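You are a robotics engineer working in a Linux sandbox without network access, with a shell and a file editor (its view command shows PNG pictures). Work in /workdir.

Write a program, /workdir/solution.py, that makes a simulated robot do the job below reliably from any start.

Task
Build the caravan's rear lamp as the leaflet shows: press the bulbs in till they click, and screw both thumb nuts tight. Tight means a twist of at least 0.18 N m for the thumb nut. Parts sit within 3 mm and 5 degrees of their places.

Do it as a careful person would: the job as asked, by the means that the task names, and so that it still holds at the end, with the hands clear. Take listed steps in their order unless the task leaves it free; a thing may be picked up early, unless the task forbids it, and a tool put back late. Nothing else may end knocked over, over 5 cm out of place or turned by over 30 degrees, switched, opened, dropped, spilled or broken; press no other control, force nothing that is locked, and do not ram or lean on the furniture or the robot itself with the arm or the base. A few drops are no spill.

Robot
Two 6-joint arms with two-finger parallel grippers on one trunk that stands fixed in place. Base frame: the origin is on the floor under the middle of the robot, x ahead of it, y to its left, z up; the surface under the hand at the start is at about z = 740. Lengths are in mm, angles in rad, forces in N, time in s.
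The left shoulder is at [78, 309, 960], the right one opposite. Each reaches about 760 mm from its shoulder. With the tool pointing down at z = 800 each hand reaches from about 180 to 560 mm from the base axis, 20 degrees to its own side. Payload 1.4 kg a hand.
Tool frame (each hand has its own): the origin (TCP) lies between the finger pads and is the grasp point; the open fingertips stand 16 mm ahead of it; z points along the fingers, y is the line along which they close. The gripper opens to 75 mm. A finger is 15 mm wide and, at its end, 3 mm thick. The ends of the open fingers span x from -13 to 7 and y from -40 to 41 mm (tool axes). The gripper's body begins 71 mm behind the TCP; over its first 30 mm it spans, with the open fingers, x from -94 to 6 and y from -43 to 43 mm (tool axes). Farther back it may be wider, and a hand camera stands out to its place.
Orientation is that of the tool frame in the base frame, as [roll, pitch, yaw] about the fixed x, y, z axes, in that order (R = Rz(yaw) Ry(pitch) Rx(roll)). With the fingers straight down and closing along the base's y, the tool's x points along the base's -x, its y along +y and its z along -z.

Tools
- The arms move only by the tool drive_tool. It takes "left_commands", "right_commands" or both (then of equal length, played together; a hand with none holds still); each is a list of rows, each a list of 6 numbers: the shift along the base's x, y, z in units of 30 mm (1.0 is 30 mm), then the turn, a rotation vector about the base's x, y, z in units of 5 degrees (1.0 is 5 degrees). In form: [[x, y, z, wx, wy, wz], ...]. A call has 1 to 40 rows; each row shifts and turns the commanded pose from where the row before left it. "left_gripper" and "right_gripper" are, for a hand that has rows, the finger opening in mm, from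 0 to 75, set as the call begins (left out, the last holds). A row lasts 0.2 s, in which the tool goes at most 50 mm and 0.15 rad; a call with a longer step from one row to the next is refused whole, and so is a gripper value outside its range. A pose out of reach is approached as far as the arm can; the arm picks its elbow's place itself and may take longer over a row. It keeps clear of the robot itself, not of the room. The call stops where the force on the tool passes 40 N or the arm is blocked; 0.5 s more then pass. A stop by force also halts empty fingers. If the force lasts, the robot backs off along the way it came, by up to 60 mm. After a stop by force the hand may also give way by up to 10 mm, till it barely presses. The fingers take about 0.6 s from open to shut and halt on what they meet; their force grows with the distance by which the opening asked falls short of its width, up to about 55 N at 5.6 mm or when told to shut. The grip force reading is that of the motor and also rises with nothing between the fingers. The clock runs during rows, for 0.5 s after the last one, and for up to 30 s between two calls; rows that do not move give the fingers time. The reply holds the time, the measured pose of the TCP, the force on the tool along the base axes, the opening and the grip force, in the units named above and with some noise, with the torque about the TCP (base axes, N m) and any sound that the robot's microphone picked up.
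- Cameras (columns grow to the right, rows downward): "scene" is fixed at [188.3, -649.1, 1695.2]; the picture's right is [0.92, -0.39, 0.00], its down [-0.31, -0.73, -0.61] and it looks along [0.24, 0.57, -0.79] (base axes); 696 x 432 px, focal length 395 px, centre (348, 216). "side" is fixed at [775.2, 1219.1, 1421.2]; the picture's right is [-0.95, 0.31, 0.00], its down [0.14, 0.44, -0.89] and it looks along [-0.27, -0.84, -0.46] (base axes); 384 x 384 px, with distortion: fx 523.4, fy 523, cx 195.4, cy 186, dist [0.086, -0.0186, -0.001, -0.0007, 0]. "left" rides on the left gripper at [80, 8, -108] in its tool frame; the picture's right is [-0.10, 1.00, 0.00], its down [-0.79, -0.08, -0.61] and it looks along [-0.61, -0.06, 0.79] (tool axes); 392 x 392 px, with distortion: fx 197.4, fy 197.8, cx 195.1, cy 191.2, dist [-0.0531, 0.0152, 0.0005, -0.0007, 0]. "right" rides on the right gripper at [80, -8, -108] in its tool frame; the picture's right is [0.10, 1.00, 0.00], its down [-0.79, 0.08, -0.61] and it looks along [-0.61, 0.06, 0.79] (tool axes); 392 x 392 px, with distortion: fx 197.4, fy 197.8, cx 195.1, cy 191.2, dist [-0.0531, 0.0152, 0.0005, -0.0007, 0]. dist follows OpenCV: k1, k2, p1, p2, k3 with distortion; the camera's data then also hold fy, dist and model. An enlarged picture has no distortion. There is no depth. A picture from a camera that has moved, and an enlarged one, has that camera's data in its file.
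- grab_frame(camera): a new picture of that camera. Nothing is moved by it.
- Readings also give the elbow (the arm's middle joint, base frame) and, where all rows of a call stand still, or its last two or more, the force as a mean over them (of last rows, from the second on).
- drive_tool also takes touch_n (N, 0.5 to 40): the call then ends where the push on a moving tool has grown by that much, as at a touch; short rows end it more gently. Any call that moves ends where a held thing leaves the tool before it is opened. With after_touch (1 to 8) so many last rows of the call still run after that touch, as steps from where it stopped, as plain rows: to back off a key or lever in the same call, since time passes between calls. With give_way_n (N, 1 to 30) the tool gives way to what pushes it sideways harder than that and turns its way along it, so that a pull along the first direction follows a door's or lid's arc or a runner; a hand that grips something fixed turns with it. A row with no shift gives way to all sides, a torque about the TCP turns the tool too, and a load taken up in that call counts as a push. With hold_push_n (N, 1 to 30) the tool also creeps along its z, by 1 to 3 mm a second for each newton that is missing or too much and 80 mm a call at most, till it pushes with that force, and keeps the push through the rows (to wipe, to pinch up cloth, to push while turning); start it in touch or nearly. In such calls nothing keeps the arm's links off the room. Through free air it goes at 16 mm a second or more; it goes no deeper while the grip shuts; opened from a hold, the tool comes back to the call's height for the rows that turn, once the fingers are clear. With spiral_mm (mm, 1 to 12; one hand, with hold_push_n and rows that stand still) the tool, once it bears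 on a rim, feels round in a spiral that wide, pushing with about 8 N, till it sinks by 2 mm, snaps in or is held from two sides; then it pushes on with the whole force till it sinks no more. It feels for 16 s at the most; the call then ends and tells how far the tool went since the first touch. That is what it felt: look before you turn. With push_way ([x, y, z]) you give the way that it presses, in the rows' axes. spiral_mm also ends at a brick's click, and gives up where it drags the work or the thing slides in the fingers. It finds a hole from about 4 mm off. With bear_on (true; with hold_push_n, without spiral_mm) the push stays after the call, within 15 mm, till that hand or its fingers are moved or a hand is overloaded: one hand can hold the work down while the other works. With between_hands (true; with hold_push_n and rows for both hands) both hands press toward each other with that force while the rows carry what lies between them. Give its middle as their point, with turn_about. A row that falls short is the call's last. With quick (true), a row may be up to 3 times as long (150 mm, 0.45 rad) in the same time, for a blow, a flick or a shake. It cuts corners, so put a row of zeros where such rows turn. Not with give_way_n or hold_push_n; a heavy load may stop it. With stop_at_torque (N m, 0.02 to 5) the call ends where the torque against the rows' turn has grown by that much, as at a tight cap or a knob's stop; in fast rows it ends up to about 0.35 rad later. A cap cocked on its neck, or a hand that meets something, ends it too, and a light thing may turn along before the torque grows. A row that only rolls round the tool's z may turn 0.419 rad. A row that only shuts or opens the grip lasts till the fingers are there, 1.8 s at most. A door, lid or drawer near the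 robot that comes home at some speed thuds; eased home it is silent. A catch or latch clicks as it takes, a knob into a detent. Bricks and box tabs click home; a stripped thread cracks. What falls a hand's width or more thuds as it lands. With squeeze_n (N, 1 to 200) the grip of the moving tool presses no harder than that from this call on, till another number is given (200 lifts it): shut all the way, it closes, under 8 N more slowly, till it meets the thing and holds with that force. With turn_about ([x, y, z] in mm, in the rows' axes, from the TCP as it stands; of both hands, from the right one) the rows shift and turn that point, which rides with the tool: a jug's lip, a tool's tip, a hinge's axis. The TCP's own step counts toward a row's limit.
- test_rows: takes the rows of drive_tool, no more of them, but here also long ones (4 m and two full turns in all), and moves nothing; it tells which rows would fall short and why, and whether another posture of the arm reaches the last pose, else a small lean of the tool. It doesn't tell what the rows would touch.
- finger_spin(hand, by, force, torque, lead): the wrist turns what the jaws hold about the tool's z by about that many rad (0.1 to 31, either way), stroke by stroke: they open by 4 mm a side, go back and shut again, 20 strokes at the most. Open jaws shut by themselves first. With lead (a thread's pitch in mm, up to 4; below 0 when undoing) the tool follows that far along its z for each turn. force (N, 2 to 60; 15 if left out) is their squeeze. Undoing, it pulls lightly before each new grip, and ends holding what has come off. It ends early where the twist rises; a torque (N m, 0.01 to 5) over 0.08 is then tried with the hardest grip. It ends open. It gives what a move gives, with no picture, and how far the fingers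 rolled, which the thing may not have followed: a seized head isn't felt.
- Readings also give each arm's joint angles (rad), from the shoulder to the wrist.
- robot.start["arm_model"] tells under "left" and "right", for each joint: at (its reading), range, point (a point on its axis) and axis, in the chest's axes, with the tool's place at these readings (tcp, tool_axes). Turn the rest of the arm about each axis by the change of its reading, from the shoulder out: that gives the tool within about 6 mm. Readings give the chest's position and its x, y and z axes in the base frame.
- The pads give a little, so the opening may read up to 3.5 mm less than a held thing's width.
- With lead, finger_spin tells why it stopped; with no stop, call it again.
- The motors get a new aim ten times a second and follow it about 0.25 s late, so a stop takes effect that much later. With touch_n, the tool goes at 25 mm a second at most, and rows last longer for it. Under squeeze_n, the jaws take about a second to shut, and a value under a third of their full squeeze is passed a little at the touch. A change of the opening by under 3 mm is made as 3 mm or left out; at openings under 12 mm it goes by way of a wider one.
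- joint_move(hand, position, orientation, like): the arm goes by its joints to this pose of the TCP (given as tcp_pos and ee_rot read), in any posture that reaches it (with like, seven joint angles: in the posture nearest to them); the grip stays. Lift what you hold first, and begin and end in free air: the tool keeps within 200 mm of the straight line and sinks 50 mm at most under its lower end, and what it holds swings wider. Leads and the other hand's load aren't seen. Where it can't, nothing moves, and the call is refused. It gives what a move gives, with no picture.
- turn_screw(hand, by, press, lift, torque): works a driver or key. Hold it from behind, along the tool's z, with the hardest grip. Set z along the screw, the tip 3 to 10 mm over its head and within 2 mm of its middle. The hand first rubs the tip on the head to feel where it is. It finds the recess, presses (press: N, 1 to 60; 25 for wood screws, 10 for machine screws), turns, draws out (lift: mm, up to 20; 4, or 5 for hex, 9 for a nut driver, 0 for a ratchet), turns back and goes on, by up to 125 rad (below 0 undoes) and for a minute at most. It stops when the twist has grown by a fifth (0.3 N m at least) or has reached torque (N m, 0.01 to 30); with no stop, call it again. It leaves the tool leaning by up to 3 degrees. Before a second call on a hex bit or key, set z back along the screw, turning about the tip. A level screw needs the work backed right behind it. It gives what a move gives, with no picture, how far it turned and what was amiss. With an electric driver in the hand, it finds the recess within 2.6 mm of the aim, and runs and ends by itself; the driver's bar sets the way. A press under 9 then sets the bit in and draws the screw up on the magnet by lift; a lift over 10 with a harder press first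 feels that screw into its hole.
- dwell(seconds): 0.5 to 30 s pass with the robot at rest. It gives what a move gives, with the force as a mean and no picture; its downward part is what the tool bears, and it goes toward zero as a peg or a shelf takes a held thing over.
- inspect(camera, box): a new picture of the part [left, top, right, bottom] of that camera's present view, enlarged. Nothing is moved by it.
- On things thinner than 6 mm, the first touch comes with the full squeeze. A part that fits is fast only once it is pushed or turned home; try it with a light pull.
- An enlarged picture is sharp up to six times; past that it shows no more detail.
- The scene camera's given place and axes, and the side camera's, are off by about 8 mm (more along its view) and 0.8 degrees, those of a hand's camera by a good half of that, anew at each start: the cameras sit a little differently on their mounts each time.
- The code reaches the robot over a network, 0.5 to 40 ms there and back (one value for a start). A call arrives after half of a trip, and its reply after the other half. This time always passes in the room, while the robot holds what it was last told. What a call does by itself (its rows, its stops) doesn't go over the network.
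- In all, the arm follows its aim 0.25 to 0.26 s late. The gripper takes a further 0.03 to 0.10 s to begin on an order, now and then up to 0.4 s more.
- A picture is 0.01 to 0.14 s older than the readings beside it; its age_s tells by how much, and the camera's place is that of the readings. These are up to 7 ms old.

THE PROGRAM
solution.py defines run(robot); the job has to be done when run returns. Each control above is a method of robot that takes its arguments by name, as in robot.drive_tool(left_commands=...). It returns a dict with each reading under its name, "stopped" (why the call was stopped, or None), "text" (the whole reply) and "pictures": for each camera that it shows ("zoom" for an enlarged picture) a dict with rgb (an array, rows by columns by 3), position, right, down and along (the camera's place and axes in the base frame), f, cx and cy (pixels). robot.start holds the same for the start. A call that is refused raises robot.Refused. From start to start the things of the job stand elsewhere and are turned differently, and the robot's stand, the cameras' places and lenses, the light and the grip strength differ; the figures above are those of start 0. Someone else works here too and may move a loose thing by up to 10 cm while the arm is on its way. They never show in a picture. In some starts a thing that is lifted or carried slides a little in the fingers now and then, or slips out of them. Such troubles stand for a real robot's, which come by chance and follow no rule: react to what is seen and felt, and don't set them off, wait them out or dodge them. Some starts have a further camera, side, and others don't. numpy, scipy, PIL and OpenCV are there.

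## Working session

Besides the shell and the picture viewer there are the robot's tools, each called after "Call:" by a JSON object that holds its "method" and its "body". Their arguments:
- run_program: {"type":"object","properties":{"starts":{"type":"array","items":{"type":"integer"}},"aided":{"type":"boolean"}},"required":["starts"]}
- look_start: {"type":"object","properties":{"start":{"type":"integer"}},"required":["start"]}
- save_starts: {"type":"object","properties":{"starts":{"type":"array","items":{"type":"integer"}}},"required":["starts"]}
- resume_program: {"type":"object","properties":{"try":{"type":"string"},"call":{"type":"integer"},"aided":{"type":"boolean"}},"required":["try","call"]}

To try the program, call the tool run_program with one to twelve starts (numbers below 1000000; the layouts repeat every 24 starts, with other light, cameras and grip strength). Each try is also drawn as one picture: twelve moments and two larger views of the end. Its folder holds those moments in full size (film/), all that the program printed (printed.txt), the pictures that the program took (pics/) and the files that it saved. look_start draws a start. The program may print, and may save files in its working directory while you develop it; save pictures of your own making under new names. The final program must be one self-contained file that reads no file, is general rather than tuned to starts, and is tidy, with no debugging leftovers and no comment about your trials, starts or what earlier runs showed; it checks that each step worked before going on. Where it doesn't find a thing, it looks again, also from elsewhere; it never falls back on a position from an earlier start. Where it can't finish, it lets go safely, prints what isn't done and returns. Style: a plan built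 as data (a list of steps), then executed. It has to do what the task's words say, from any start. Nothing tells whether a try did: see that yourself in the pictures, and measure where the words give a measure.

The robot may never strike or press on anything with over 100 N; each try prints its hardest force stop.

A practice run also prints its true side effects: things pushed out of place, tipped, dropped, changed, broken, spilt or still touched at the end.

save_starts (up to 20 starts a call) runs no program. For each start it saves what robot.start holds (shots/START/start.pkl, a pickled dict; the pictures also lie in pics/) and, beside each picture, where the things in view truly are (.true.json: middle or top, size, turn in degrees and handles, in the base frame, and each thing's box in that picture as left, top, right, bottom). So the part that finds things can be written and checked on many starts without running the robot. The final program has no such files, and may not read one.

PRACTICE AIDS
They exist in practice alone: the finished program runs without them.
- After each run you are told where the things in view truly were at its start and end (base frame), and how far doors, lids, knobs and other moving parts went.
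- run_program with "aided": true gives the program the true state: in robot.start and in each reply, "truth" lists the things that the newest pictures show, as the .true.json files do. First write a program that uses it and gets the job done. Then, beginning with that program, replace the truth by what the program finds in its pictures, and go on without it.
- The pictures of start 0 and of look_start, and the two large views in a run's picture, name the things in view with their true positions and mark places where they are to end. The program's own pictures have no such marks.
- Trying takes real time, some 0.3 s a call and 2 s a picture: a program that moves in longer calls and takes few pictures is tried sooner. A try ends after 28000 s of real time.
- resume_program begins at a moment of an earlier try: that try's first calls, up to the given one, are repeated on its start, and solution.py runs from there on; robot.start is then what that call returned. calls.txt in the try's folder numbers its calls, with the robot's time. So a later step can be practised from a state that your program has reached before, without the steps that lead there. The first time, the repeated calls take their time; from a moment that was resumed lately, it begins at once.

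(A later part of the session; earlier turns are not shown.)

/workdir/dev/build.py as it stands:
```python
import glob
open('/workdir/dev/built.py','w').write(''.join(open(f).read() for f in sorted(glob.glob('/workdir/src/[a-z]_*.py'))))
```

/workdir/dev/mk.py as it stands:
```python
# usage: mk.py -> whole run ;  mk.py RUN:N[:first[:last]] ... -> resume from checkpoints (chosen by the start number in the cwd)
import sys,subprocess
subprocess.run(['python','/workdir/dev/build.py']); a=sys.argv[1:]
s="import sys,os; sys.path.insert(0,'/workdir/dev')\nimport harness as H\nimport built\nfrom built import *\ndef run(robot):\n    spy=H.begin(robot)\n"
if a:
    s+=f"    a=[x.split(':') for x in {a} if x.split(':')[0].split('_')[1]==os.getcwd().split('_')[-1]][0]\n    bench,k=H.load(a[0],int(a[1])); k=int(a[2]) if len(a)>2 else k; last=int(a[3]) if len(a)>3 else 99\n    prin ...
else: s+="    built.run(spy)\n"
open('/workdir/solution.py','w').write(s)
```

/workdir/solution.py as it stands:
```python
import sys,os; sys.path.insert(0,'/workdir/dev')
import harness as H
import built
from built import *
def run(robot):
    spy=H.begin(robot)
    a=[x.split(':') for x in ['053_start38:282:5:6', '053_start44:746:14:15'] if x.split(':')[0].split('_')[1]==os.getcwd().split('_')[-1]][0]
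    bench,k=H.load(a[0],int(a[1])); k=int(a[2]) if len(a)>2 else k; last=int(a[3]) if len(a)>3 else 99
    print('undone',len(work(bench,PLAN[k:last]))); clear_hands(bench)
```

Call:
{"method": "resume_program", "body": {"try": "053_start44", "call": 746}}

```text
start 44: the program ran to its end; ended at 1311 s after 124 calls; force stops 0; side effects: none; picture: runs/055_start44/film.png
truly, at the start (base frame, mm): lamp reflector middle [416.0, 66.0, 751.0], turned 95.0 degrees; orange lens middle [591.0, -484.0, 769.0], turned -131.0 degrees; lamp reflector middle [455.0, 294.0, 751.0], turned -148.0 degrees; red lens middle [333.0, 167.0, 769.0], turned -123.0 degrees; lamp reflector middle [773.0, -235.0, 751.0], turned 116.0 degrees; white lens middle [380.0, 480.0, 769.0], turned -161.0 degrees; lamp reflector middle [564.0, -220.0, 751.0], turned -81.0 degrees; red lens middle [349.0, -49.0, 769.0], turned -55.0 degrees; lens frame middle [628.0, 86.0, 746.0], turned -94.0 degrees; light bulb middle [383.0, -223.0, 751.0], turned -141.0 degrees; light bulb middle [735.0, -388.0, 751.0], turned -161.0 degrees; light bulb middle [489.0, -272.0, 751.0], turned -66.0 degrees; light bulb middle [729.0, -141.0, 751.0], turned 62.0 degrees; thumb nut middle [663.0, 376.0, 748.0], turned 111.0 degrees; thumb nut middle [504.0, 400.0, 748.0], turned -107.0 degrees; bulb holder middle [540.0, -355.0, 748.0], turned -90.0 degrees
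truly, at the end (base frame, mm): lamp reflector middle [494.0, 81.0, 776.0], turned -1.0 degrees; orange lens middle [495.0, 143.0, 789.0], turned 90.0 degrees; lamp reflector middle [494.0, 144.0, 776.0], turned 123.0 degrees; red lens middle [333.0, 167.0, 769.0], turned -123.0 degrees; lamp reflector middle [495.0, -42.0, 776.0], turned -141.0 degrees; white lens middle [380.0, 480.0, 769.0], turned -161.0 degrees; lamp reflector middle [495.0, 19.0, 776.0], turned 19.0 degrees; red lens middle [350.0, -49.0, 769.0], turned -55.0 degrees; lens frame middle [628.0, 86.0, 746.0], turned -94.0 degrees; light bulb middle [495.0, 81.0, 788.0], turned -180.0 degrees; light bulb middle [495.0, -43.0, 788.0], turned -109.0 degrees; light bulb middle [495.0, 19.0, 788.0], turned 144.0 degrees; light bulb middle [495.0, 143.0, 788.0], turned -179.0 degrees; thumb nut middle [663.0, 376.0, 748.0], turned 111.0 degrees; thumb nut middle [504.0, 400.0, 748.0], turned -107.0 degrees; bulb holder middle [540.0, -355.0, 748.0], turned -90.0 degrees
orange lens over bulb 1: the orange lens has slipped out of the fingers
undone 0
```

```bash
cd /workdir && tools/lg 054_start38 'move|set down|TROUBLE|SLID|shove|placed' 160 | tail; echo; tools/lg 055_start44 'move|set down|TROUBLE|SLID|shove|placed|INSERT|load' 160 | tail -20
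```

```text
#286 420s shove [ 782.6 -373.   740. ] 1.21 [ 0.1  1.7  0.5 -0.3  0.4 -0.9] [-21.3 -56.1   0. ]
#291 432s shoved [3.9 8.4 2.8]
#295 435s move reflector [ 764.9 -417.3  740. ] 1.05 right False 58 57.00 False
#312 465s set down [-2.  -0.1 -3.7]
#316 469s move reflector [ 419.2 -473.5  740. ] 2.12 right True 64 12.00 12.00
#367 548s placed reflector 0.79 85 [-0.3 -1.8  1.3]

#746 0s move orange lens [ 562.4 -504.2  740. ] 2.58 right False 75 24.00 24.00
#759 1143s load orange lens 0.69 172 [ 0.5  0.4 -0.2  1.  -0.  -0.3] 0.37 0.86
#761 1151s load orange lens 0.71 169 [ 0.1 -0.4 -0.  -0.2  0.   0.3] 0.70 0.92
#763 1155s set down [ 1.9  1.4 -2.1]
#767 1159s move orange lens [269.9  24.7 740. ] 2.32 left True 75 12.00 12.00
#781 1188s load orange lens 0.78 125 [-0.2  0.2 -0.4 -0.8 -0.1 -0.1] 0.46 0.95
#782 1191s TROUBLE orange lens over bulb 1 the orange lens has slipped out of the fingers
#832 1237s move orange lens [245.6 -24.9 740. ] 2.09 left True 75 20.00 20.00
#845 1267s load orange lens 0.86 117 [ 0.3  0.3 -0.   0.3 -0.2  0.1] 0.56 0.94
#848 1274s load orange lens 0.83 115 [-0.  -0.4  0.   0.7  0.6  1.7] 0.07 0.93
#863 1302s INSERT 0 [ 0.5 -0.4  1. ] 27 [-3.2, 0.8, 3.6] [  0.3  30.1   3.1  -4.  -24.6  -1.5]
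#869 1307s placed orange lens 0.93 146 [-0.9 -0.5  1.6]
```

```bash
cd /workdir && python dev/mk.py && python dev/final.py final_candidate.py && df -h /workdir | tail -1
```

```text
unused in find_lamp {'step'}
unused in find_parts {'step'}
unused in look_over {'step'}
1802 lines; long: [] note left: 0
/dev/vda        252G  8.0G   74G  10% /
```

Call:
{"method": "run_program", "body": {"starts": [57,60,62,63,66,68]}}

```text
start 57: the program ran to its end; ended at 2125 s after 1239 calls; force stops 0; side effects: none; picture: runs/056_start57/film.png
truly, at the start (base frame, mm): lamp reflector middle [624.0, 455.0, 751.0], turned 50.0 degrees; orange lens middle [407.0, -455.0, 769.0], turned -109.0 degrees; lamp reflector middle [351.0, 230.0, 751.0], turned -147.0 degrees; red lens middle [420.0, 421.0, 769.0], turned 147.0 degrees; lamp reflector middle [388.0, 10.0, 751.0], turned 175.0 degrees; white lens middle [684.0, 319.0, 769.0], turned 164.0 degrees; lamp reflector middle [314.0, -105.0, 751.0], turned -83.0 degrees; red lens middle [529.0, -323.0, 769.0], turned 167.0 degrees; lens frame middle [625.0, 61.0, 746.0], turned -89.0 degrees; light bulb middle [639.0, -231.0, 751.0], turned -77.0 degrees; light bulb middle [783.0, -395.0, 751.0], turned -59.0 degrees; light bulb middle [457.0, -254.0, 751.0], turned -69.0 degrees; light bulb middle [351.0, -174.0, 751.0], turned -146.0 degrees; thumb nut middle [375.0, 127.0, 748.0], turned 54.0 degrees; thumb nut middle [698.0, 417.0, 748.0], turned 62.0 degrees; bulb holder middle [540.0, -405.0, 748.0], turned -90.0 degrees
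truly, at the end (base frame, mm): lamp reflector middle [495.0, 92.0, 776.0], turned -56.0 degrees; orange lens middle [495.0, 93.0, 789.0], turned 90.0 degrees; lamp reflector middle [494.0, 31.0, 776.0], turned 120.0 degrees; red lens middle [495.0, 31.0, 789.0], turned 90.0 degrees; lamp reflector middle [494.0, -31.0, 776.0], turned -101.0 degrees; white lens middle [495.0, -31.0, 789.0], turned 90.0 degrees; lamp reflector middle [494.0, -93.0, 776.0], turned -27.0 degrees; red lens middle [495.0, -93.0, 789.0], turned -90.0 degrees; lens frame middle [495.0, -1.0, 770.0], turned 90.0 degrees; light bulb middle [495.0, -31.0, 788.0], turned 168.0 degrees; light bulb middle [495.0, -93.0, 788.0], turned -166.0 degrees; light bulb middle [495.0, 31.0, 788.0], turned 149.0 degrees; light bulb middle [495.0, 93.0, 788.0], turned -177.0 degrees; thumb nut middle [495.0, -160.0, 784.0], turned -16.0 degrees; thumb nut middle [495.0, 160.0, 784.0], turned -59.0 degrees; bulb holder middle [540.0, -405.0, 748.0], turned -90.0 degrees
bulb 1 in its socket: the bulb does not go into its seat
The lamp is built.

start 60: the program ran to its end; ended at 2127 s after 1243 calls; force stops 0; side effects: none; picture: runs/056_start60/film.png
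truly, at the start (base frame, mm): lamp reflector middle [548.0, 389.0, 751.0], turned -18.0 degrees; orange lens middle [587.0, -177.0, 769.0], turned 31.0 degrees; lamp reflector middle [518.0, 578.0, 751.0], turned -116.0 degrees; red lens middle [449.0, 344.0, 769.0], turned -151.0 degrees; lamp reflector middle [774.0, -176.0, 751.0], turned 68.0 degrees; white lens middle [518.0, 481.0, 769.0], turned 106.0 degrees; lamp reflector middle [365.0, -4.0, 751.0], turned 38.0 degrees; red lens middle [335.0, -147.0, 769.0], turned 14.0 degrees; lens frame middle [625.0, 100.0, 746.0], turned -88.0 degrees; light bulb middle [379.0, -362.0, 751.0], turned 9.0 degrees; light bulb middle [453.0, -359.0, 751.0], turned -2.0 degrees; light bulb middle [620.0, -288.0, 751.0], turned -44.0 degrees; light bulb middle [690.0, -151.0, 751.0], turned 145.0 degrees; thumb nut middle [333.0, 444.0, 748.0], turned 149.0 degrees; thumb nut middle [634.0, 587.0, 748.0], turned 71.0 degrees; bulb holder middle [540.0, -305.0, 748.0], turned -90.0 degrees
truly, at the end (base frame, mm): lamp reflector middle [494.0, 131.0, 776.0], turned -32.0 degrees; orange lens middle [495.0, 193.0, 789.0], turned 90.0 degrees; lamp reflector middle [494.0, 193.0, 776.0], turned 12.0 degrees; red lens middle [495.0, 131.0, 789.0], turned 90.0 degrees; lamp reflector middle [494.0, 7.0, 776.0], turned 156.0 degrees; white lens middle [495.0, 69.0, 789.0], turned -90.0 degrees; lamp reflector middle [494.0, 69.0, 776.0], turned -47.0 degrees; red lens middle [495.0, 7.0, 789.0], turned 90.0 degrees; lens frame middle [496.0, 99.0, 770.0], turned -90.0 degrees; light bulb middle [495.0, 131.0, 788.0], turned -170.0 degrees; light bulb middle [495.0, 7.0, 788.0], turned -169.0 degrees; thumb nut middle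 [495.0, -60.0, 784.0], turned 8.0 degrees; thumb nut middle [495.0, 260.0, 784.0], turned -56.0 degrees; bulb holder middle [548.0, -305.0, 748.0], turned -90.0 degrees
bulb 1 in its socket: the bulb is not where it was
The lamp is built.

start 62: the program ran to its end; ended at 1928 s after 1086 calls; force stops 0; side effects: none; picture: runs/056_start62/film.png
truly, at the start (base frame, mm): lamp reflector middle [724.0, 389.0, 751.0], turned 95.0 degrees; orange lens middle [483.0, -236.0, 769.0], turned -87.0 degrees; lamp reflector middle [297.0, 226.0, 751.0], turned 122.0 degrees; red lens middle [517.0, 380.0, 769.0], turned 20.0 degrees; lamp reflector middle [572.0, -181.0, 751.0], turned -79.0 degrees; white lens middle [578.0, 557.0, 769.0], turned 23.0 degrees; lamp reflector middle [788.0, -354.0, 751.0], turned 157.0 degrees; red lens middle [316.0, -114.0, 769.0], turned 175.0 degrees; lens frame middle [668.0, 59.0, 746.0], turned -93.0 degrees; light bulb middle [498.0, -429.0, 751.0], turned 61.0 degrees; light bulb middle [565.0, -472.0, 751.0], turned -166.0 degrees; light bulb middle [294.0, -271.0, 751.0], turned -91.0 degrees; light bulb middle [588.0, -288.0, 751.0], turned -56.0 degrees; thumb nut middle [415.0, 499.0, 748.0], turned 35.0 degrees; thumb nut middle [581.0, 301.0, 748.0], turned 59.0 degrees; bulb holder middle [540.0, -355.0, 748.0], turned -90.0 degrees
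truly, at the end (base frame, mm): lamp reflector middle [494.0, 143.0, 776.0], turned -63.0 degrees; orange lens middle [495.0, 143.0, 789.0], turned -90.0 degrees; lamp reflector middle [495.0, 81.0, 776.0], turned -6.0 degrees; red lens middle [495.0, 81.0, 789.0], turned -90.0 degrees; lamp reflector middle [495.0, 20.0, 776.0], turned -58.0 degrees; white lens middle [495.0, 20.0, 789.0], turned -90.0 degrees; lamp reflector middle [495.0, -42.0, 776.0], turned -90.0 degrees; red lens middle [495.0, -42.0, 789.0], turned -90.0 degrees; lens frame middle [496.0, 49.0, 770.0], turned -90.0 degrees; light bulb middle [495.0, 19.0, 788.0], turned -178.0 degrees; light bulb middle [495.0, -43.0, 788.0], turned 165.0 degrees; light bulb middle [495.0, 81.0, 788.0], turned 160.0 degrees; thumb nut middle [495.0, 210.0, 784.0], turned -72.0 degrees; thumb nut middle [495.0, -110.0, 784.0], turned -31.0 degrees; bulb holder middle [540.0, -355.0, 748.0], turned -90.0 degrees
The lamp is built.

start 63: the program ran to its end; ended at 1967 s after 1162 calls; force stops 0; side effects: none; picture: runs/056_start63/film.png
truly, at the start (base frame, mm): lamp reflector middle [439.0, 447.0, 751.0], turned -95.0 degrees; orange lens middle [748.0, -310.0, 769.0], turned 95.0 degrees; lamp reflector middle [588.0, 304.0, 751.0], turned 50.0 degrees; red lens middle [700.0, 414.0, 769.0], turned -159.0 degrees; lamp reflector middle [695.0, -188.0, 751.0], turned 138.0 degrees; white lens middle [597.0, 396.0, 769.0], turned -27.0 degrees; lamp reflector middle [669.0, -401.0, 751.0], turned -133.0 degrees; red lens middle [309.0, -312.0, 769.0], turned 80.0 degrees; lens frame middle [629.0, 46.0, 746.0], turned -87.0 degrees; light bulb middle [566.0, -263.0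, 751.0], turned -38.0 degrees; light bulb middle [320.0, -208.0, 751.0], turned 116.0 degrees; light bulb middle [428.0, -273.0, 751.0], turned -144.0 degrees; light bulb middle [480.0, -462.0, 751.0], turned -82.0 degrees; thumb nut middle [430.0, 281.0, 748.0], turned -64.0 degrees; thumb nut middle [352.0, 320.0, 748.0], turned -59.0 degrees; bulb holder middle [540.0, -355.0, 748.0], turned -90.0 degrees
truly, at the end (base frame, mm): lamp reflector middle [494.0, 143.0, 776.0], turned 172.0 degrees; orange lens middle [495.0, 143.0, 789.0], turned 90.0 degrees; lamp reflector middle [495.0, 82.0, 776.0], turned 60.0 degrees; red lens middle [495.0, -43.0, 789.0], turned 90.0 degrees; lamp reflector middle [494.0, 19.0, 776.0], turned -126.0 degrees; white lens middle [495.0, 19.0, 789.0], turned -90.0 degrees; lamp reflector middle [494.0, -42.0, 776.0], turned -37.0 degrees; red lens middle [494.0, 81.0, 789.0], turned -90.0 degrees; lens frame middle [494.0, 51.0, 770.0], turned -90.0 degrees; light bulb middle [495.0, 19.0, 788.0], turned -151.0 degrees; light bulb middle [495.0, 143.0, 788.0], turned -172.0 degrees; light bulb middle [495.0, 81.0, 788.0], turned -165.0 degrees; light bulb middle [495.0, -43.0, 788.0], turned -178.0 degrees; thumb nut middle [495.0, -110.0, 784.0], turned -134.0 degrees; thumb nut middle [495.0, 210.0, 784.0], turned -167.0 degrees; bulb holder middle [540.0, -355.0, 748.0], turned -90.0 degrees
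The lamp is built.

start 66: the program ran to its end; ended at 1998 s after 1183 calls; force stops 0; side effects: none; picture: runs/056_start66/film.png
truly, at the start (base frame, mm): lamp reflector middle [376.0, 99.0, 751.0], turned 100.0 degrees; orange lens middle [804.0, -301.0, 769.0], turned -63.0 degrees; lamp reflector middle [423.0, 284.0, 751.0], turned -86.0 degrees; red lens middle [448.0, 369.0, 769.0], turned -50.0 degrees; lamp reflector middle [301.0, -92.0, 751.0], turned 13.0 degrees; white lens middle [661.0, 357.0, 769.0], turned 76.0 degrees; lamp reflector middle [372.0, -342.0, 751.0], turned 14.0 degrees; red lens middle [570.0, -268.0, 769.0], turned -113.0 degrees; lens frame middle [626.0, 22.0, 746.0], turned -95.0 degrees; light bulb middle [662.0, -428.0, 751.0], turned -81.0 degrees; light bulb middle [460.0, -445.0, 751.0], turned -64.0 degrees; light bulb middle [495.0, -232.0, 751.0], turned -128.0 degrees; light bulb middle [425.0, -69.0, 751.0], turned 36.0 degrees; thumb nut middle [537.0, 366.0, 748.0], turned 110.0 degrees; thumb nut middle [297.0, 183.0, 748.0], turned -113.0 degrees; bulb holder middle [540.0, -355.0, 748.0], turned -90.0 degrees
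truly, at the end (base frame, mm): lamp reflector middle [494.0, 81.0, 776.0], turned 8.0 degrees; orange lens middle [495.0, 143.0, 789.0], turned -90.0 degrees; lamp reflector middle [494.0, 143.0, 776.0], turned -86.0 degrees; red lens middle [495.0, 81.0, 789.0], turned -90.0 degrees; lamp reflector middle [495.0, 20.0, 776.0], turned 66.0 degrees; white lens middle [495.0, 19.0, 789.0], turned 90.0 degrees; lamp reflector middle [494.0, -43.0, 776.0], turned 103.0 degrees; red lens middle [495.0, -43.0, 789.0], turned -90.0 degrees; lens frame middle [494.0, 51.0, 770.0], turned 90.0 degrees; light bulb middle [495.0, -43.0, 788.0], turned -170.0 degrees; light bulb middle [495.0, 19.0, 788.0], turned 179.0 degrees; light bulb middle [495.0, 81.0, 788.0], turned 172.0 degrees; light bulb middle [495.0, 143.0, 788.0], turned 175.0 degrees; thumb nut middle [495.0, 210.0, 784.0], turned -68.0 degrees; thumb nut middle [495.0, -110.0, 784.0], turned 23.0 degrees; bulb holder middle [540.0, -355.0, 748.0], turned -90.0 degrees
orange lens over bulb 1: the orange lens is not where it was
The lamp is built.

start 68: the program ran to its end; ended at 2066 s after 1224 calls; force stops 0; side effects: none; picture: runs/056_start68/film.png
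truly, at the start (base frame, mm): lamp reflector middle [416.0, 66.0, 751.0], turned 95.0 degrees; orange lens middle [591.0, -484.0, 769.0], turned -131.0 degrees; lamp reflector middle [455.0, 294.0, 751.0], turned -148.0 degrees; red lens middle [333.0, 167.0, 769.0], turned -123.0 degrees; lamp reflector middle [773.0, -235.0, 751.0], turned 116.0 degrees; white lens middle [380.0, 480.0, 769.0], turned -161.0 degrees; lamp reflector middle [564.0, -220.0, 751.0], turned -81.0 degrees; red lens middle [349.0, -49.0, 769.0], turned -55.0 degrees; lens frame middle [628.0, 86.0, 746.0], turned -94.0 degrees; light bulb middle [383.0, -223.0, 751.0], turned -141.0 degrees; light bulb middle [735.0, -388.0, 751.0], turned -161.0 degrees; light bulb middle [489.0, -272.0, 751.0], turned -66.0 degrees; light bulb middle [729.0, -141.0, 751.0], turned 62.0 degrees; thumb nut middle [663.0, 376.0, 748.0], turned 111.0 degrees; thumb nut middle [504.0, 400.0, 748.0], turned -107.0 degrees; bulb holder middle [540.0, -355.0, 748.0], turned -90.0 degrees
truly, at the end (base frame, mm): lamp reflector middle [494.0, 81.0, 776.0], turned 10.0 degrees; orange lens middle [495.0, 143.0, 789.0], turned -90.0 degrees; lamp reflector middle [494.0, 144.0, 776.0], turned 122.0 degrees; red lens middle [495.0, 81.0, 789.0], turned 90.0 degrees; lamp reflector middle [495.0, -43.0, 776.0], turned -136.0 degrees; white lens middle [495.0, 20.0, 789.0], turned 90.0 degrees; lamp reflector middle [494.0, 19.0, 776.0], turned 11.0 degrees; red lens middle [495.0, -42.0, 789.0], turned -90.0 degrees; lens frame middle [494.0, 51.0, 770.0], turned 90.0 degrees; light bulb middle [495.0, 81.0, 788.0], turned 175.0 degrees; light bulb middle [495.0, -43.0, 788.0], turned -105.0 degrees;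 light bulb middle [495.0, 19.0, 788.0], turned 144.0 degrees; light bulb middle [495.0, 143.0, 788.0], turned -141.0 degrees; thumb nut middle [495.0, -110.0, 784.0], turned 54.0 degrees; thumb nut middle [495.0, 210.0, 784.0], turned 147.0 degrees; bulb holder middle [540.0, -355.0, 748.0], turned -90.0 degrees
bulb 4 in its socket: the bulb does not go into its seat
The lamp is built.
```

```bash
cd /workdir; for s in 57 68; do n=$(tools/lg 056_start$s TROUBLE 60 | head -1 | sed 's/#\([0-9]*\).*/\1/'); echo "== $s $n"; tools/lg 056_start$s 'move|INSERT|load|SLID|TROUBLE|gripped|set down' 170 | awk -v n=$n '{k=substr($1,2)+0; if (k>n-150 && k<n+120) print}' | cut -c1-150; done
```

```text
== 57 409
#264 385s INSERT 0 [-0.9 -1.6 -0. ] 13 [-2.0, -1.4, 2.2] [ 0.3 35.1 -9.8  7.  -5.4  2.9]
#270 390s move reflector [ 290.  -119.2  740. ] 2.26 right True 64 0.00 0.00
#279 405s gripped 45.40 23.90
#282 408s load reflector 0.89 70 [ 0.1 -0.4 -0.   0.6  0.4  0.8] 0.20 0.77
#285 413s load reflector 0.46 69 [ 0.1 -0.  -0.  -0.3 -0.3 -0.2] 0.39 0.77
#296 431s INSERT 0 [-0.3 -0.6 -0.8] 13 [3.7, 2.1, 6.2] [ -1.3  29.9  10.8  -5.8 -15.9   3. ]
#302 436s move bulb [ 301.9 -195.2  747.4] 1.30 right True 43 18.00 63.00
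#310 451s gripped 23.80 31.80
#313 454s SLID 0.72 0.43 [-2.4  0.6  0.7]
#313 454s load bulb 0.55 68 [ 0.  -0.2  0.1 -0.1 -0.2  0.4] 0.46 0.43
#316 461s load bulb 0.15 69 [ 0.1 -0.3 -0.  -0.2 -0.4  0. ] 0.11 0.86
#329 483s INSERT 0 [0.8 1.3 5.2] 13 [-2.8, -2.5, 6.0] [ -2.4  39.    5.2  34.9 -24.6  11.5]
#332 485s load bulb 0.00 53 [-0.   0.1 -0.   0.1  0.   0.1] 0.00 0.60
#341 498s INSERT 1 [0.5 1.8 5.1] 13 [-1.9, -1.2, 6.6] [ -3.8  40.3  26.9  13.6 -25.4  -3.9]
#344 500s load bulb 0.00 52 [ 0.   0.1 -0.   0.1 -0.   0.1] 0.00 0.72
#354 516s INSERT 1 [2.4 0.5 4.9] 13 [-2.3, -2.2, 6.2] [  0.1  36.3  15.5  27.8 -27.    4.4]
#357 518s load bulb 0.01 55 [ 0.  0. -0.  0. -0.  0.] 0.00 0.72
#367 534s INSERT 1 [1.3 2.7 5.1] 13 [-2.5, -3.2, 6.6] [  0.3  40.5  17.4  34.8 -17.5  -5.1]
#370 535s load bulb 0.01 55 [ 0.   0.1  0.   0.1 -0.   0.1] 0.02 0.63
#380 548s INSERT 1 [2.4 1.7 4.9] 13 [-2.8, -0.9, 6.2] [  0.3  35.8  18.6  35.1 -23.6   6.6]
#383 550s load bulb 0.04 55 [ 0.1 -0.3 -0.  -0.5 -0.3 -0.2] 0.00 0.74
#394 569s INSERT 1 [-2.  -0.1  3. ] 13 [-6.2, -1.8, 6.7] [ -7.6  37.7  15.3  17.9 -29.4   5.7]
#397 570s load bulb 0.00 53 [-0.  0. -0.  0.  0.  0.] 0.00 0.69
#406 584s INSERT 1 [1.6 2.7 5.2] 13 [-0.6, -0.1, 4.2] [ -0.1  38.1   8.4  36.7 -26.5  -0.3]
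#409 587s TROUBLE bulb 1 in its socket the bulb does not go into its seat
#413 597s load bulb 0.48 69 [ 0.  -0.7  0.2 -0.  -0.3  0.1] 0.48 0.81
#415 602s set down [-1.9 -1.2  2.3]
#469 656s move bulb [370.9 -65.1 747.4] 1.30 right True 43 18.00 63.00
#479 688s gripped 24.10 26.00
#482 690s load bulb 0.42 68 [ 0.4  0.1 -0.5  0.4 -0.3  0.5] 0.15 0.67
#485 700s load bulb 0.15 74 [ 0.5 -0.2 -0.5 -0.3 -0.5 -0.1] 0.09 0.62
#496 718s INSERT 0 [-1.1  1.9 -3.3] 13 [0.1, -0.5, 0.5] [  0.2  28.9  -4.3  49.3 -14.1   5.9]
#518 752s move bulb [ 450.3 -273.8  747.4] 1.40 right False 43 15.60 15.60
#526 768s gripped 24.10 26.00
== 68 598
#451 696s load bulb 0.20 68 [-0.2 -0.4  0.2 -0.1  0.2 -0.2] 0.16 0.71
#458 705s INSERT 0 [-1.6 -0.3 -5.7] 13 [0.9, 0.4, 3.3] [  0.7  19.4  20.1  22.4 -10.1  -0.1]
#482 747s move bulb [ 684.6 -416.   747.4] 0.50 right False 43 48.00 48.00
#486 761s move bulb [ 693.3 -424.2  747.4] 1.53 right False 36 51.84 False
#496 779s gripped 23.50 20.50
#499 782s load bulb 0.10 67 [ 0.  -0.9 -0.1  0.6 -0.2  0.3] 0.01 0.88
#501 786s load bulb 0.43 69 [-0.4 -1.5 -0.7 -0.4 -0.5 -0.2] 0.26 0.85
#503 790s set down [-1.9  0.2 -2.5]
#507 794s move bulb [ 457.6 -281.6  747.4] 2.07 right False 43 3.00 3.00
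#510 799s move bulb [ 449.  -286.5  747.4] 1.19 right True 43 15.39 69.00
#517 810s gripped 23.80 26.60
#520 812s load bulb 0.50 68 [-0.3 -1.7  0.5 -1.7  0.3 -0.9] 0.06 0.68
#523 818s load bulb 0.15 68 [-0.1  0.1  0.2 -0.1  0.1 -0.1] 0.14 0.80
#530 827s INSERT 0 [ 1.3 -0.1  3.7] 13 [-3.1, -2.6, 5.2] [ 4.4 37.8  3.8 34.7 18.3  1.2]
#533 829s SLID 0.80 0.57 [-0.6 -0.  -1.4]
#533 829s load bulb 0.16 68 [ 0.1 -1.  -0.1 -0.8 -0.3 -0.2] 0.00 0.57
#543 843s INSERT 1 [2.7 2.4 5.6] 13 [-3.4, -1.2, 10.9] [-6.8 40.   5.5 37.  -9.2 -0.9]
#546 844s load bulb 0.04 59 [ 0.1 -0.1 -0.1 -0.  -0.1  0. ] 0.03 0.79
#553 853s INSERT 1 [1.8 0.9 4.9] 13 [-3.7, -2.5, 10.7] [-2.2 38.8  6.  42.5  6.9 -4.7]
#556 855s load bulb 0.05 56 [ 0.1  0.  -0.1  0.1 -0.2  0.2] 0.04 0.70
#562 862s INSERT 1 [1.9 1.2 5.1] 13 [-3.4, -2.9, 9.7] [ 0.6 34.7  1.1 51.7 12.2 -5.3]
#565 864s load bulb 0.12 63 [ 0.1  0.1 -0.2  0.4 -0.3  0.2] 0.07 0.74
#572 872s INSERT 1 [1.  0.8 4.8] 13 [-3.7, -1.6, 11.4] [-0.3 38.2 -1.1 46.  -0.6 -5. ]
#575 874s load bulb 0.07 61 [ 0.1  0.2 -0.1  0.6 -0.3  0.3] 0.03 0.71
#585 888s INSERT 1 [ 0.9 -0.4  3.9] 13 [-2.0, -2.0, 11.3] [ 4.6 39.3 13.7 38.7 10.6 -2.6]
#588 890s load bulb 0.06 59 [ 0.1  0.2 -0.2  0.5 -0.3  0.5] 0.03 0.68
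#595 899s INSERT 1 [3.2 0.8 6.3] 13 [-2.4, -0.6, 7.0] [-0.4 25.4  2.7 60.8  8.1  2.9]
#598 901s TROUBLE bulb 4 in its socket the bulb does not go into its seat
#602 908s load bulb 0.48 67 [ 0.1 -0.8 -0.1 -0.1 -0.1  0.6] 0.45 0.77
#604 913s set down [2.  2.  2.6]
#658 964s move bulb [ 462.8 -299.   747.4] 1.27 right True 43 15.39 69.00
#666 986s gripped 24.00 27.60
#669 988s load bulb 0.48 67 [ 0.3 -1.3 -0.9 -1.9  0.  -1.2] 0.13 0.55
#672 995s load bulb 0.10 70 [ 0.  -0.2 -0.1  0.   0.   0. ] 0.10 0.73
#679 1004s INSERT 0 [0.2 0.9 3.8] 13 [-3.6, -1.4, 6.0] [ 6.9 35.1  1.1 44.2 28.8 -4.3]
#682 1006s load bulb 0.10 70 [ 0.  -0.2 -0.1  0.   0.   0. ] 0.10 0.48
#696 1029s INSERT 1 [-0.7  0.9 -2.3] 13 [-0.7, 2.1, 0.8] [-7.3 22.6  5.7 42.9 -6.6 -2.2]
```

Call:
{"method": "run_program", "body": {"starts": [72,73,74,75,76,77,78,79]}}

```text
start 72: the program ran to its end; ended at 1920 s after 1110 calls; force stops 0; side effects: none; picture: runs/057_start72/film.png
truly, at the start (base frame, mm): lamp reflector middle [647.0, 442.0, 751.0], turned -9.0 degrees; orange lens middle [373.0, -143.0, 769.0], turned -35.0 degrees; lamp reflector middle [538.0, 494.0, 751.0], turned -49.0 degrees; red lens middle [347.0, 253.0, 769.0], turned 174.0 degrees; lamp reflector middle [433.0, -240.0, 751.0], turned 173.0 degrees; white lens middle [459.0, 268.0, 769.0], turned 157.0 degrees; lamp reflector middle [569.0, -275.0, 751.0], turned -87.0 degrees; red lens middle [660.0, -311.0, 769.0], turned -58.0 degrees; lens frame middle [669.0, -37.0, 746.0], turned -94.0 degrees; light bulb middle [655.0, -399.0, 751.0], turned -30.0 degrees; light bulb middle [547.0, -526.0, 751.0], turned -63.0 degrees; light bulb middle [492.0, -278.0, 751.0], turned -134.0 degrees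; light bulb middle [379.0, -306.0, 751.0], turned -179.0 degrees; thumb nut middle [581.0, 305.0, 748.0], turned -55.0 degrees; thumb nut middle [687.0, 302.0, 748.0], turned 67.0 degrees; bulb holder middle [540.0, -405.0, 748.0], turned -90.0 degrees
truly, at the end (base frame, mm): lamp reflector middle [494.0, 31.0, 776.0], turned 124.0 degrees; orange lens middle [495.0, 93.0, 789.0], turned -90.0 degrees; lamp reflector middle [494.0, 93.0, 776.0], turned -59.0 degrees; red lens middle [495.0, 32.0, 789.0], turned 90.0 degrees; lamp reflector middle [495.0, -30.0, 776.0], turned -97.0 degrees; white lens middle [495.0, -31.0, 789.0], turned 90.0 degrees; lamp reflector middle [494.0, -93.0, 776.0], turned 106.0 degrees; red lens middle [495.0, -92.0, 789.0], turned 90.0 degrees; lens frame middle [496.0, 1.0, 770.0], turned 90.0 degrees; light bulb middle [495.0, -31.0, 788.0], turned -177.0 degrees; light bulb middle [495.0, -93.0, 788.0], turned -97.0 degrees; light bulb middle [495.0, 93.0, 788.0], turned -174.0 degrees; light bulb middle [495.0, 31.0, 788.0], turned -171.0 degrees; thumb nut middle [495.0, 160.0, 784.0], turned -51.0 degrees; thumb nut middle [495.0, -160.0, 784.0], turned -49.0 degrees; bulb holder middle [540.0, -405.0, 748.0], turned -90.0 degrees
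bulb 3 clicked home: the bulb does not click
The lamp is built.

start 73: the program ran to its end; ended at 2341 s after 1375 calls; force stops 0; side effects: none; picture: runs/057_start73/film.png
truly, at the start (base frame, mm): lamp reflector middle [673.0, 331.0, 751.0], turned 49.0 degrees; orange lens middle [394.0, 60.0, 769.0], turned -69.0 degrees; lamp reflector middle [440.0, 567.0, 751.0], turned 98.0 degrees; red lens middle [649.0, 449.0, 769.0], turned 105.0 degrees; lamp reflector middle [683.0, -3.0, 751.0], turned -8.0 degrees; white lens middle [517.0, 445.0, 769.0], turned 7.0 degrees; lamp reflector middle [291.0, 30.0, 751.0], turned -52.0 degrees; red lens middle [301.0, -263.0, 769.0], turned -1.0 degrees; lens frame middle [587.0, 100.0, 746.0], turned 90.0 degrees; light bulb middle [717.0, -248.0, 751.0], turned 77.0 degrees; light bulb middle [454.0, -221.0, 751.0], turned -117.0 degrees; light bulb middle [528.0, -126.0, 751.0], turned -64.0 degrees; light bulb middle [410.0, -145.0, 751.0], turned -89.0 degrees; thumb nut middle [361.0, 232.0, 748.0], turned -62.0 degrees; thumb nut middle [388.0, 462.0, 748.0], turned -11.0 degrees; bulb holder middle [540.0, -305.0, 748.0], turned -90.0 degrees
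truly, at the end (base frame, mm): lamp reflector middle [494.0, 193.0, 776.0], turned 3.0 degrees; orange lens middle [495.0, 193.0, 789.0], turned -90.0 degrees; lamp reflector middle [495.0, 8.0, 776.0], turned -90.0 degrees; red lens middle [495.0, 8.0, 789.0], turned -90.0 degrees; lamp reflector middle [494.0, 69.0, 776.0], turned 30.0 degrees; white lens middle [495.0, 69.0, 789.0], turned -90.0 degrees; lamp reflector middle [494.0, 132.0, 776.0], turned -11.0 degrees; red lens middle [495.0, 131.0, 789.0], turned -90.0 degrees; lens frame middle [495.0, 101.0, 770.0], turned 90.0 degrees; light bulb middle [495.0, 7.0, 788.0], turned -153.0 degrees; light bulb middle [495.0, 69.0, 788.0], turned -156.0 degrees; light bulb middle [495.0, 193.0, 788.0], turned 127.0 degrees; light bulb middle [495.0, 131.0, 788.0], turned 146.0 degrees; thumb nut middle [495.0, -60.0, 784.0], turned -43.0 degrees; thumb nut middle [495.0, 260.0, 784.0], turned -118.0 degrees; bulb holder middle [540.0, -305.0, 748.0], turned -90.0 degrees
reflector 1 over its socket: the reflector does not go into its seat
frame over the lenses: the frame has slipped out of the fingers
The lamp is built.

start 74: the program ran to its end; ended at 1802 s after 1040 calls; force stops 0; side effects: none; picture: runs/057_start74/film.png
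truly, at the start (base frame, mm): lamp reflector middle [335.0, 557.0, 751.0], turned -45.0 degrees; orange lens middle [713.0, -235.0, 769.0], turned 173.0 degrees; lamp reflector middle [599.0, 498.0, 751.0], turned 156.0 degrees; red lens middle [472.0, 419.0, 769.0], turned -88.0 degrees; lamp reflector middle [651.0, -83.0, 751.0], turned 157.0 degrees; white lens middle [309.0, 355.0, 769.0], turned 154.0 degrees; lamp reflector middle [338.0, -302.0, 751.0], turned -170.0 degrees; red lens middle [341.0, 71.0, 769.0], turned -135.0 degrees; lens frame middle [659.0, 256.0, 746.0], turned -95.0 degrees; light bulb middle [557.0, -383.0, 751.0], turned 170.0 degrees; light bulb middle [559.0, -72.0, 751.0], turned -69.0 degrees; light bulb middle [634.0, 1.0, 751.0], turned -25.0 degrees; light bulb middle [457.0, -77.0, 751.0], turned -165.0 degrees; thumb nut middle [402.0, 526.0, 748.0], turned -140.0 degrees; thumb nut middle [502.0, 520.0, 748.0], turned 65.0 degrees; bulb holder middle [540.0, -255.0, 748.0], turned -90.0 degrees
truly, at the end (base frame, mm): lamp reflector middle [494.0, 244.0, 776.0], turned 38.0 degrees; orange lens middle [495.0, 243.0, 789.0], turned 90.0 degrees; lamp reflector middle [494.0, 181.0, 776.0], turned 57.0 degrees; red lens middle [495.0, 182.0, 789.0], turned 90.0 degrees; lamp reflector middle [494.0, 119.0, 776.0], turned -78.0 degrees; white lens middle [495.0, 119.0, 789.0], turned 90.0 degrees; lamp reflector middle [496.0, 58.0, 776.0], turned -120.0 degrees; red lens middle [495.0, 58.0, 789.0], turned 90.0 degrees; lens frame middle [494.0, 151.0, 770.0], turned -90.0 degrees; light bulb middle [495.0, 57.0, 788.0], turned -139.0 degrees; light bulb middle [495.0, 119.0, 788.0], turned -130.0 degrees; light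 bulb middle [495.0, 243.0, 788.0], turned -149.0 degrees; light bulb middle [495.0, 181.0, 788.0], turned -179.0 degrees; thumb nut middle [495.0, 310.0, 784.0], turned -64.0 degrees; thumb nut middle [495.0, -10.0, 784.0], turned -27.0 degrees; bulb holder middle [540.0, -255.0, 748.0], turned -90.0 degrees
The lamp is built.

start 75: the program ran to its end; ended at 1818 s after 1074 calls; force stops 0; side effects: none; picture: runs/057_start75/film.png
truly, at the start (base frame, mm): lamp reflector middle [538.0, 312.0, 751.0], turned 69.0 degrees; orange lens middle [451.0, -300.0, 769.0], turned 107.0 degrees; lamp reflector middle [262.0, 260.0, 751.0], turned 43.0 degrees; red lens middle [715.0, 260.0, 769.0], turned -4.0 degrees; lamp reflector middle [616.0, -261.0, 751.0], turned 29.0 degrees; white lens middle [491.0, 217.0, 769.0], turned -99.0 degrees; lamp reflector middle [596.0, -372.0, 751.0], turned 83.0 degrees; red lens middle [352.0, -455.0, 769.0], turned 53.0 degrees; lens frame middle [621.0, -20.0, 746.0], turned 83.0 degrees; light bulb middle [347.0, -97.0, 751.0], turned 146.0 degrees; light bulb middle [337.0, -282.0, 751.0], turned 107.0 degrees; light bulb middle [681.0, -440.0, 751.0], turned 10.0 degrees; light bulb middle [545.0, -304.0, 751.0], turned -87.0 degrees; thumb nut middle [748.0, 370.0, 748.0], turned 125.0 degrees; thumb nut middle [572.0, 374.0, 748.0], turned -13.0 degrees; bulb holder middle [540.0, -455.0, 748.0], turned -90.0 degrees
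truly, at the end (base frame, mm): lamp reflector middle [495.0, 43.0, 776.0], turned -19.0 degrees; orange lens middle [495.0, 43.0, 789.0], turned -90.0 degrees; lamp reflector middle [495.0, -18.0, 776.0], turned 38.0 degrees; red lens middle [495.0, -19.0, 789.0], turned -90.0 degrees; lamp reflector middle [495.0, -80.0, 776.0], turned 118.0 degrees; white lens middle [495.0, -81.0, 789.0], turned -90.0 degrees; lamp reflector middle [495.0, -142.0, 776.0], turned 58.0 degrees; red lens middle [495.0, -143.0, 789.0], turned 90.0 degrees; lens frame middle [496.0, -50.0, 770.0], turned 90.0 degrees; light bulb middle [495.0, 43.0, 788.0], turned -177.0 degrees; light bulb middle [495.0, -19.0, 788.0], turned -174.0 degrees; light bulb middle [495.0, -143.0, 788.0], turned 177.0 degrees; light bulb middle [495.0, -81.0, 788.0], turned 175.0 degrees; thumb nut middle [495.0, -210.0, 784.0], turned 96.0 degrees; thumb nut middle [495.0, 110.0, 784.0], turned 144.0 degrees; bulb holder middle [540.0, -455.0, 748.0], turned -90.0 degrees
orange lens over bulb 1: the orange lens is not where it was
The lamp is built.

start 76: the program ran to its end; ended at 2355 s after 1423 calls; force stops 0; side effects: none; picture: runs/057_start76/film.png
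truly, at the start (base frame, mm): lamp reflector middle [699.0, 459.0, 751.0], turned 95.0 degrees; orange lens middle [494.0, -342.0, 769.0], turned 179.0 degrees; lamp reflector middle [409.0, 475.0, 751.0], turned -35.0 degrees; red lens middle [366.0, 151.0, 769.0], turned -26.0 degrees; lamp reflector middle [334.0, -92.0, 751.0], turned 67.0 degrees; white lens middle [566.0, 257.0, 769.0], turned -157.0 degrees; lamp reflector middle [340.0, -435.0, 751.0], turned 7.0 degrees; red lens middle [687.0, -345.0, 769.0], turned -5.0 degrees; lens frame middle [601.0, -23.0, 746.0], turned 92.0 degrees; light bulb middle [630.0, -523.0, 751.0], turned -168.0 degrees; light bulb middle [471.0, -526.0, 751.0], turned 25.0 degrees; light bulb middle [696.0, -436.0, 751.0], turned -32.0 degrees; light bulb middle [405.0, -452.0, 751.0], turned 170.0 degrees; thumb nut middle [654.0, 210.0, 748.0], turned -148.0 degrees; thumb nut middle [451.0, 314.0, 748.0], turned 57.0 degrees; bulb holder middle [540.0, -455.0, 748.0], turned -90.0 degrees
truly, at the end (base frame, mm): lamp reflector middle [495.0, -18.0, 776.0], turned 4.0 degrees; orange lens middle [495.0, 43.0, 789.0], turned -90.0 degrees; lamp reflector middle [494.0, 43.0, 776.0], turned -125.0 degrees; red lens middle [495.0, -19.0, 789.0], turned -90.0 degrees; lamp reflector middle [494.0, -81.0, 776.0], turned 163.0 degrees; white lens middle [495.0, -81.0, 789.0], turned -90.0 degrees; lamp reflector middle [494.0, -143.0, 776.0], turned 90.0 degrees; red lens middle [495.0, -143.0, 789.0], turned 90.0 degrees; lens frame middle [495.0, -51.0, 770.0], turned 90.0 degrees; light bulb middle [495.0, -81.0, 788.0], turned -150.0 degrees; light bulb middle [495.0, -19.0, 788.0], turned -142.0 degrees; thumb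 nut middle [495.0, -210.0, 784.0], turned 88.0 degrees; thumb nut middle [495.0, 110.0, 784.0], turned 87.0 degrees; bulb holder middle [540.0, -455.0, 748.0], turned -90.0 degrees
reflector 2 over its socket: the reflector has slipped out of the fingers
white lens over bulb 3: the white lens has slipped out of the fingers
thumb nut 1 on its stud: the thumb nut has slipped out of the fingers
thumb nut 1 on its stud: the thumb nut is not where it was
The lamp is built.

start 77: the program ran to its end; ended at 1735 s after 1002 calls; force stops 0; side effects: none; picture: runs/057_start77/film.png
truly, at the start (base frame, mm): lamp reflector middle [615.0, 393.0, 751.0], turned -21.0 degrees; orange lens middle [278.0, -39.0, 769.0], turned -84.0 degrees; lamp reflector middle [324.0, 479.0, 751.0], turned -86.0 degrees; red lens middle [516.0, 428.0, 769.0], turned -179.0 degrees; lamp reflector middle [371.0, 152.0, 751.0], turned -32.0 degrees; white lens middle [627.0, 590.0, 769.0], turned 88.0 degrees; lamp reflector middle [318.0, -297.0, 751.0], turned -28.0 degrees; red lens middle [399.0, -72.0, 769.0], turned -46.0 degrees; lens frame middle [617.0, 161.0, 746.0], turned -90.0 degrees; light bulb middle [378.0, -214.0, 751.0], turned -97.0 degrees; light bulb middle [538.0, -110.0, 751.0], turned 95.0 degrees; light bulb middle [500.0, -347.0, 751.0], turned -44.0 degrees; light bulb middle [601.0, -162.0, 751.0], turned -146.0 degrees; thumb nut middle [379.0, 380.0, 748.0], turned 164.0 degrees; thumb nut middle [390.0, 274.0, 748.0], turned -42.0 degrees; bulb holder middle [540.0, -255.0, 748.0], turned -90.0 degrees
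truly, at the end (base frame, mm): lamp reflector middle [494.0, 181.0, 776.0], turned -131.0 degrees; orange lens middle [495.0, 243.0, 789.0], turned -90.0 degrees; lamp reflector middle [494.0, 243.0, 776.0], turned 0.0 degrees; red lens middle [495.0, 182.0, 789.0], turned 90.0 degrees; lamp reflector middle [494.0, 119.0, 776.0], turned -120.0 degrees; white lens middle [495.0, 119.0, 789.0], turned -90.0 degrees; lamp reflector middle [494.0, 57.0, 776.0], turned -27.0 degrees; red lens middle [495.0, 57.0, 789.0], turned -90.0 degrees; lens frame middle [495.0, 149.0, 770.0], turned -90.0 degrees; light bulb middle [495.0, 119.0, 788.0], turned -170.0 degrees; light bulb middle [495.0, 243.0, 788.0], turned -162.0 degrees; light bulb middle [495.0, 57.0, 788.0], turned -169.0 degrees; light bulb middle [495.0, 181.0, 788.0], turned -145.0 degrees; thumb nut middle [495.0, 310.0, 784.0], turned -125.0 degrees; thumb nut middle [495.0, -10.0, 784.0], turned -137.0 degrees; bulb holder middle [540.0, -255.0, 748.0], turned -90.0 degrees
The lamp is built.

start 78: the program ran to its end; ended at 2140 s after 1234 calls; force stops 0; side effects: none; picture: runs/057_start78/film.png
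truly, at the start (base frame, mm): lamp reflector middle [358.0, 183.0, 751.0], turned 26.0 degrees; orange lens middle [367.0, -260.0, 769.0], turned -21.0 degrees; lamp reflector middle [689.0, 555.0, 751.0], turned -45.0 degrees; red lens middle [365.0, 285.0, 769.0], turned 13.0 degrees; lamp reflector middle [606.0, -224.0, 751.0], turned 107.0 degrees; white lens middle [300.0, 581.0, 769.0], turned 145.0 degrees; lamp reflector middle [663.0, -381.0, 751.0], turned 57.0 degrees; red lens middle [558.0, -129.0, 769.0], turned -179.0 degrees; lens frame middle [664.0, 70.0, 746.0], turned -93.0 degrees; light bulb middle [326.0, -25.0, 751.0], turned 22.0 degrees; light bulb middle [420.0, -405.0, 751.0], turned 174.0 degrees; light bulb middle [472.0, -238.0, 751.0], turned -75.0 degrees; light bulb middle [676.0, -225.0, 751.0], turned 73.0 degrees; thumb nut middle [479.0, 456.0, 748.0], turned -105.0 degrees; thumb nut middle [648.0, 458.0, 748.0], turned -131.0 degrees; bulb holder middle [540.0, -305.0, 748.0], turned -90.0 degrees
truly, at the end (base frame, mm): lamp reflector middle [494.0, 131.0, 776.0], turned -63.0 degrees; orange lens middle [495.0, 193.0, 789.0], turned -90.0 degrees; lamp reflector middle [495.0, 194.0, 776.0], turned 62.0 degrees; red lens middle [495.0, 131.0, 789.0], turned -90.0 degrees; lamp reflector middle [494.0, 69.0, 776.0], turned -26.0 degrees; white lens middle [495.0, 69.0, 789.0], turned -90.0 degrees; lamp reflector middle [494.0, 7.0, 776.0], turned 112.0 degrees; red lens middle [495.0, 7.0, 789.0], turned -90.0 degrees; lens frame middle [495.0, 100.0, 770.0], turned -90.0 degrees; light bulb middle [495.0, 193.0, 788.0], turned -156.0 degrees; light bulb middle [495.0, 69.0, 788.0], turned -166.0 degrees; light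 bulb middle [495.0, 131.0, 788.0], turned -156.0 degrees; light bulb middle [495.0, 7.0, 788.0], turned 173.0 degrees; thumb nut middle [495.0, -60.0, 784.0], turned 169.0 degrees; thumb nut middle [495.0, 260.0, 784.0], turned 106.0 degrees; bulb holder middle [540.0, -305.0, 748.0], turned -90.0 degrees
reflector 3 over its socket: the reflector is not where it was
bulb 1 in its socket: the bulb does not go into its seat
The lamp is built.

start 79: the program ran to its end; ended at 1940 s after 1095 calls; force stops 0; side effects: none; picture: runs/057_start79/film.png
truly, at the start (base frame, mm): lamp reflector middle [547.0, 208.0, 751.0], turned 118.0 degrees; orange lens middle [318.0, -190.0, 769.0], turned -166.0 degrees; lamp reflector middle [316.0, 39.0, 751.0], turned 140.0 degrees; red lens middle [462.0, 289.0, 769.0], turned -12.0 degrees; lamp reflector middle [350.0, -437.0, 751.0], turned -57.0 degrees; white lens middle [269.0, 177.0, 769.0], turned -35.0 degrees; lamp reflector middle [436.0, -320.0, 751.0], turned 90.0 degrees; red lens middle [605.0, -571.0, 769.0], turned -86.0 degrees; lens frame middle [632.0, -49.0, 746.0], turned -84.0 degrees; light bulb middle [625.0, -382.0, 751.0], turned -15.0 degrees; light bulb middle [577.0, -271.0, 751.0], turned 61.0 degrees; light bulb middle [728.0, -309.0, 751.0], turned 62.0 degrees; light bulb middle [679.0, -446.0, 751.0], turned 46.0 degrees; thumb nut middle [513.0, 398.0, 748.0], turned 97.0 degrees; thumb nut middle [698.0, 257.0, 748.0], turned -36.0 degrees; bulb holder middle [540.0, -455.0, 748.0], turned -90.0 degrees
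truly, at the end (base frame, mm): lamp reflector middle [494.0, 43.0, 776.0], turned 34.0 degrees; orange lens middle [495.0, 43.0, 789.0], turned -90.0 degrees; lamp reflector middle [494.0, -19.0, 776.0], turned -170.0 degrees; red lens middle [495.0, -19.0, 789.0], turned -90.0 degrees; lamp reflector middle [494.0, -143.0, 776.0], turned 34.0 degrees; white lens middle [495.0, -81.0, 789.0], turned -90.0 degrees; lamp reflector middle [494.0, -82.0, 776.0], turned -180.0 degrees; red lens middle [495.0, -143.0, 789.0], turned -90.0 degrees; lens frame middle [494.0, -49.0, 770.0], turned -90.0 degrees; light bulb middle [495.0, -19.0, 788.0], turned 157.0 degrees; light bulb middle [495.0, 43.0, 788.0], turned 152.0 degrees; light bulb middle [495.0, -143.0, 788.0], turned -153.0 degrees; light bulb middle [495.0, -81.0, 788.0], turned -173.0 degrees; thumb nut middle [495.0, 110.0, 784.0], turned -4.0 degrees; thumb nut middle [495.0, -210.0, 784.0], turned 44.0 degrees; bulb holder middle [540.0, -455.0, 748.0], turned -90.0 degrees
frame over the lenses: the frame has slipped out of the fingers
The lamp is built.
```

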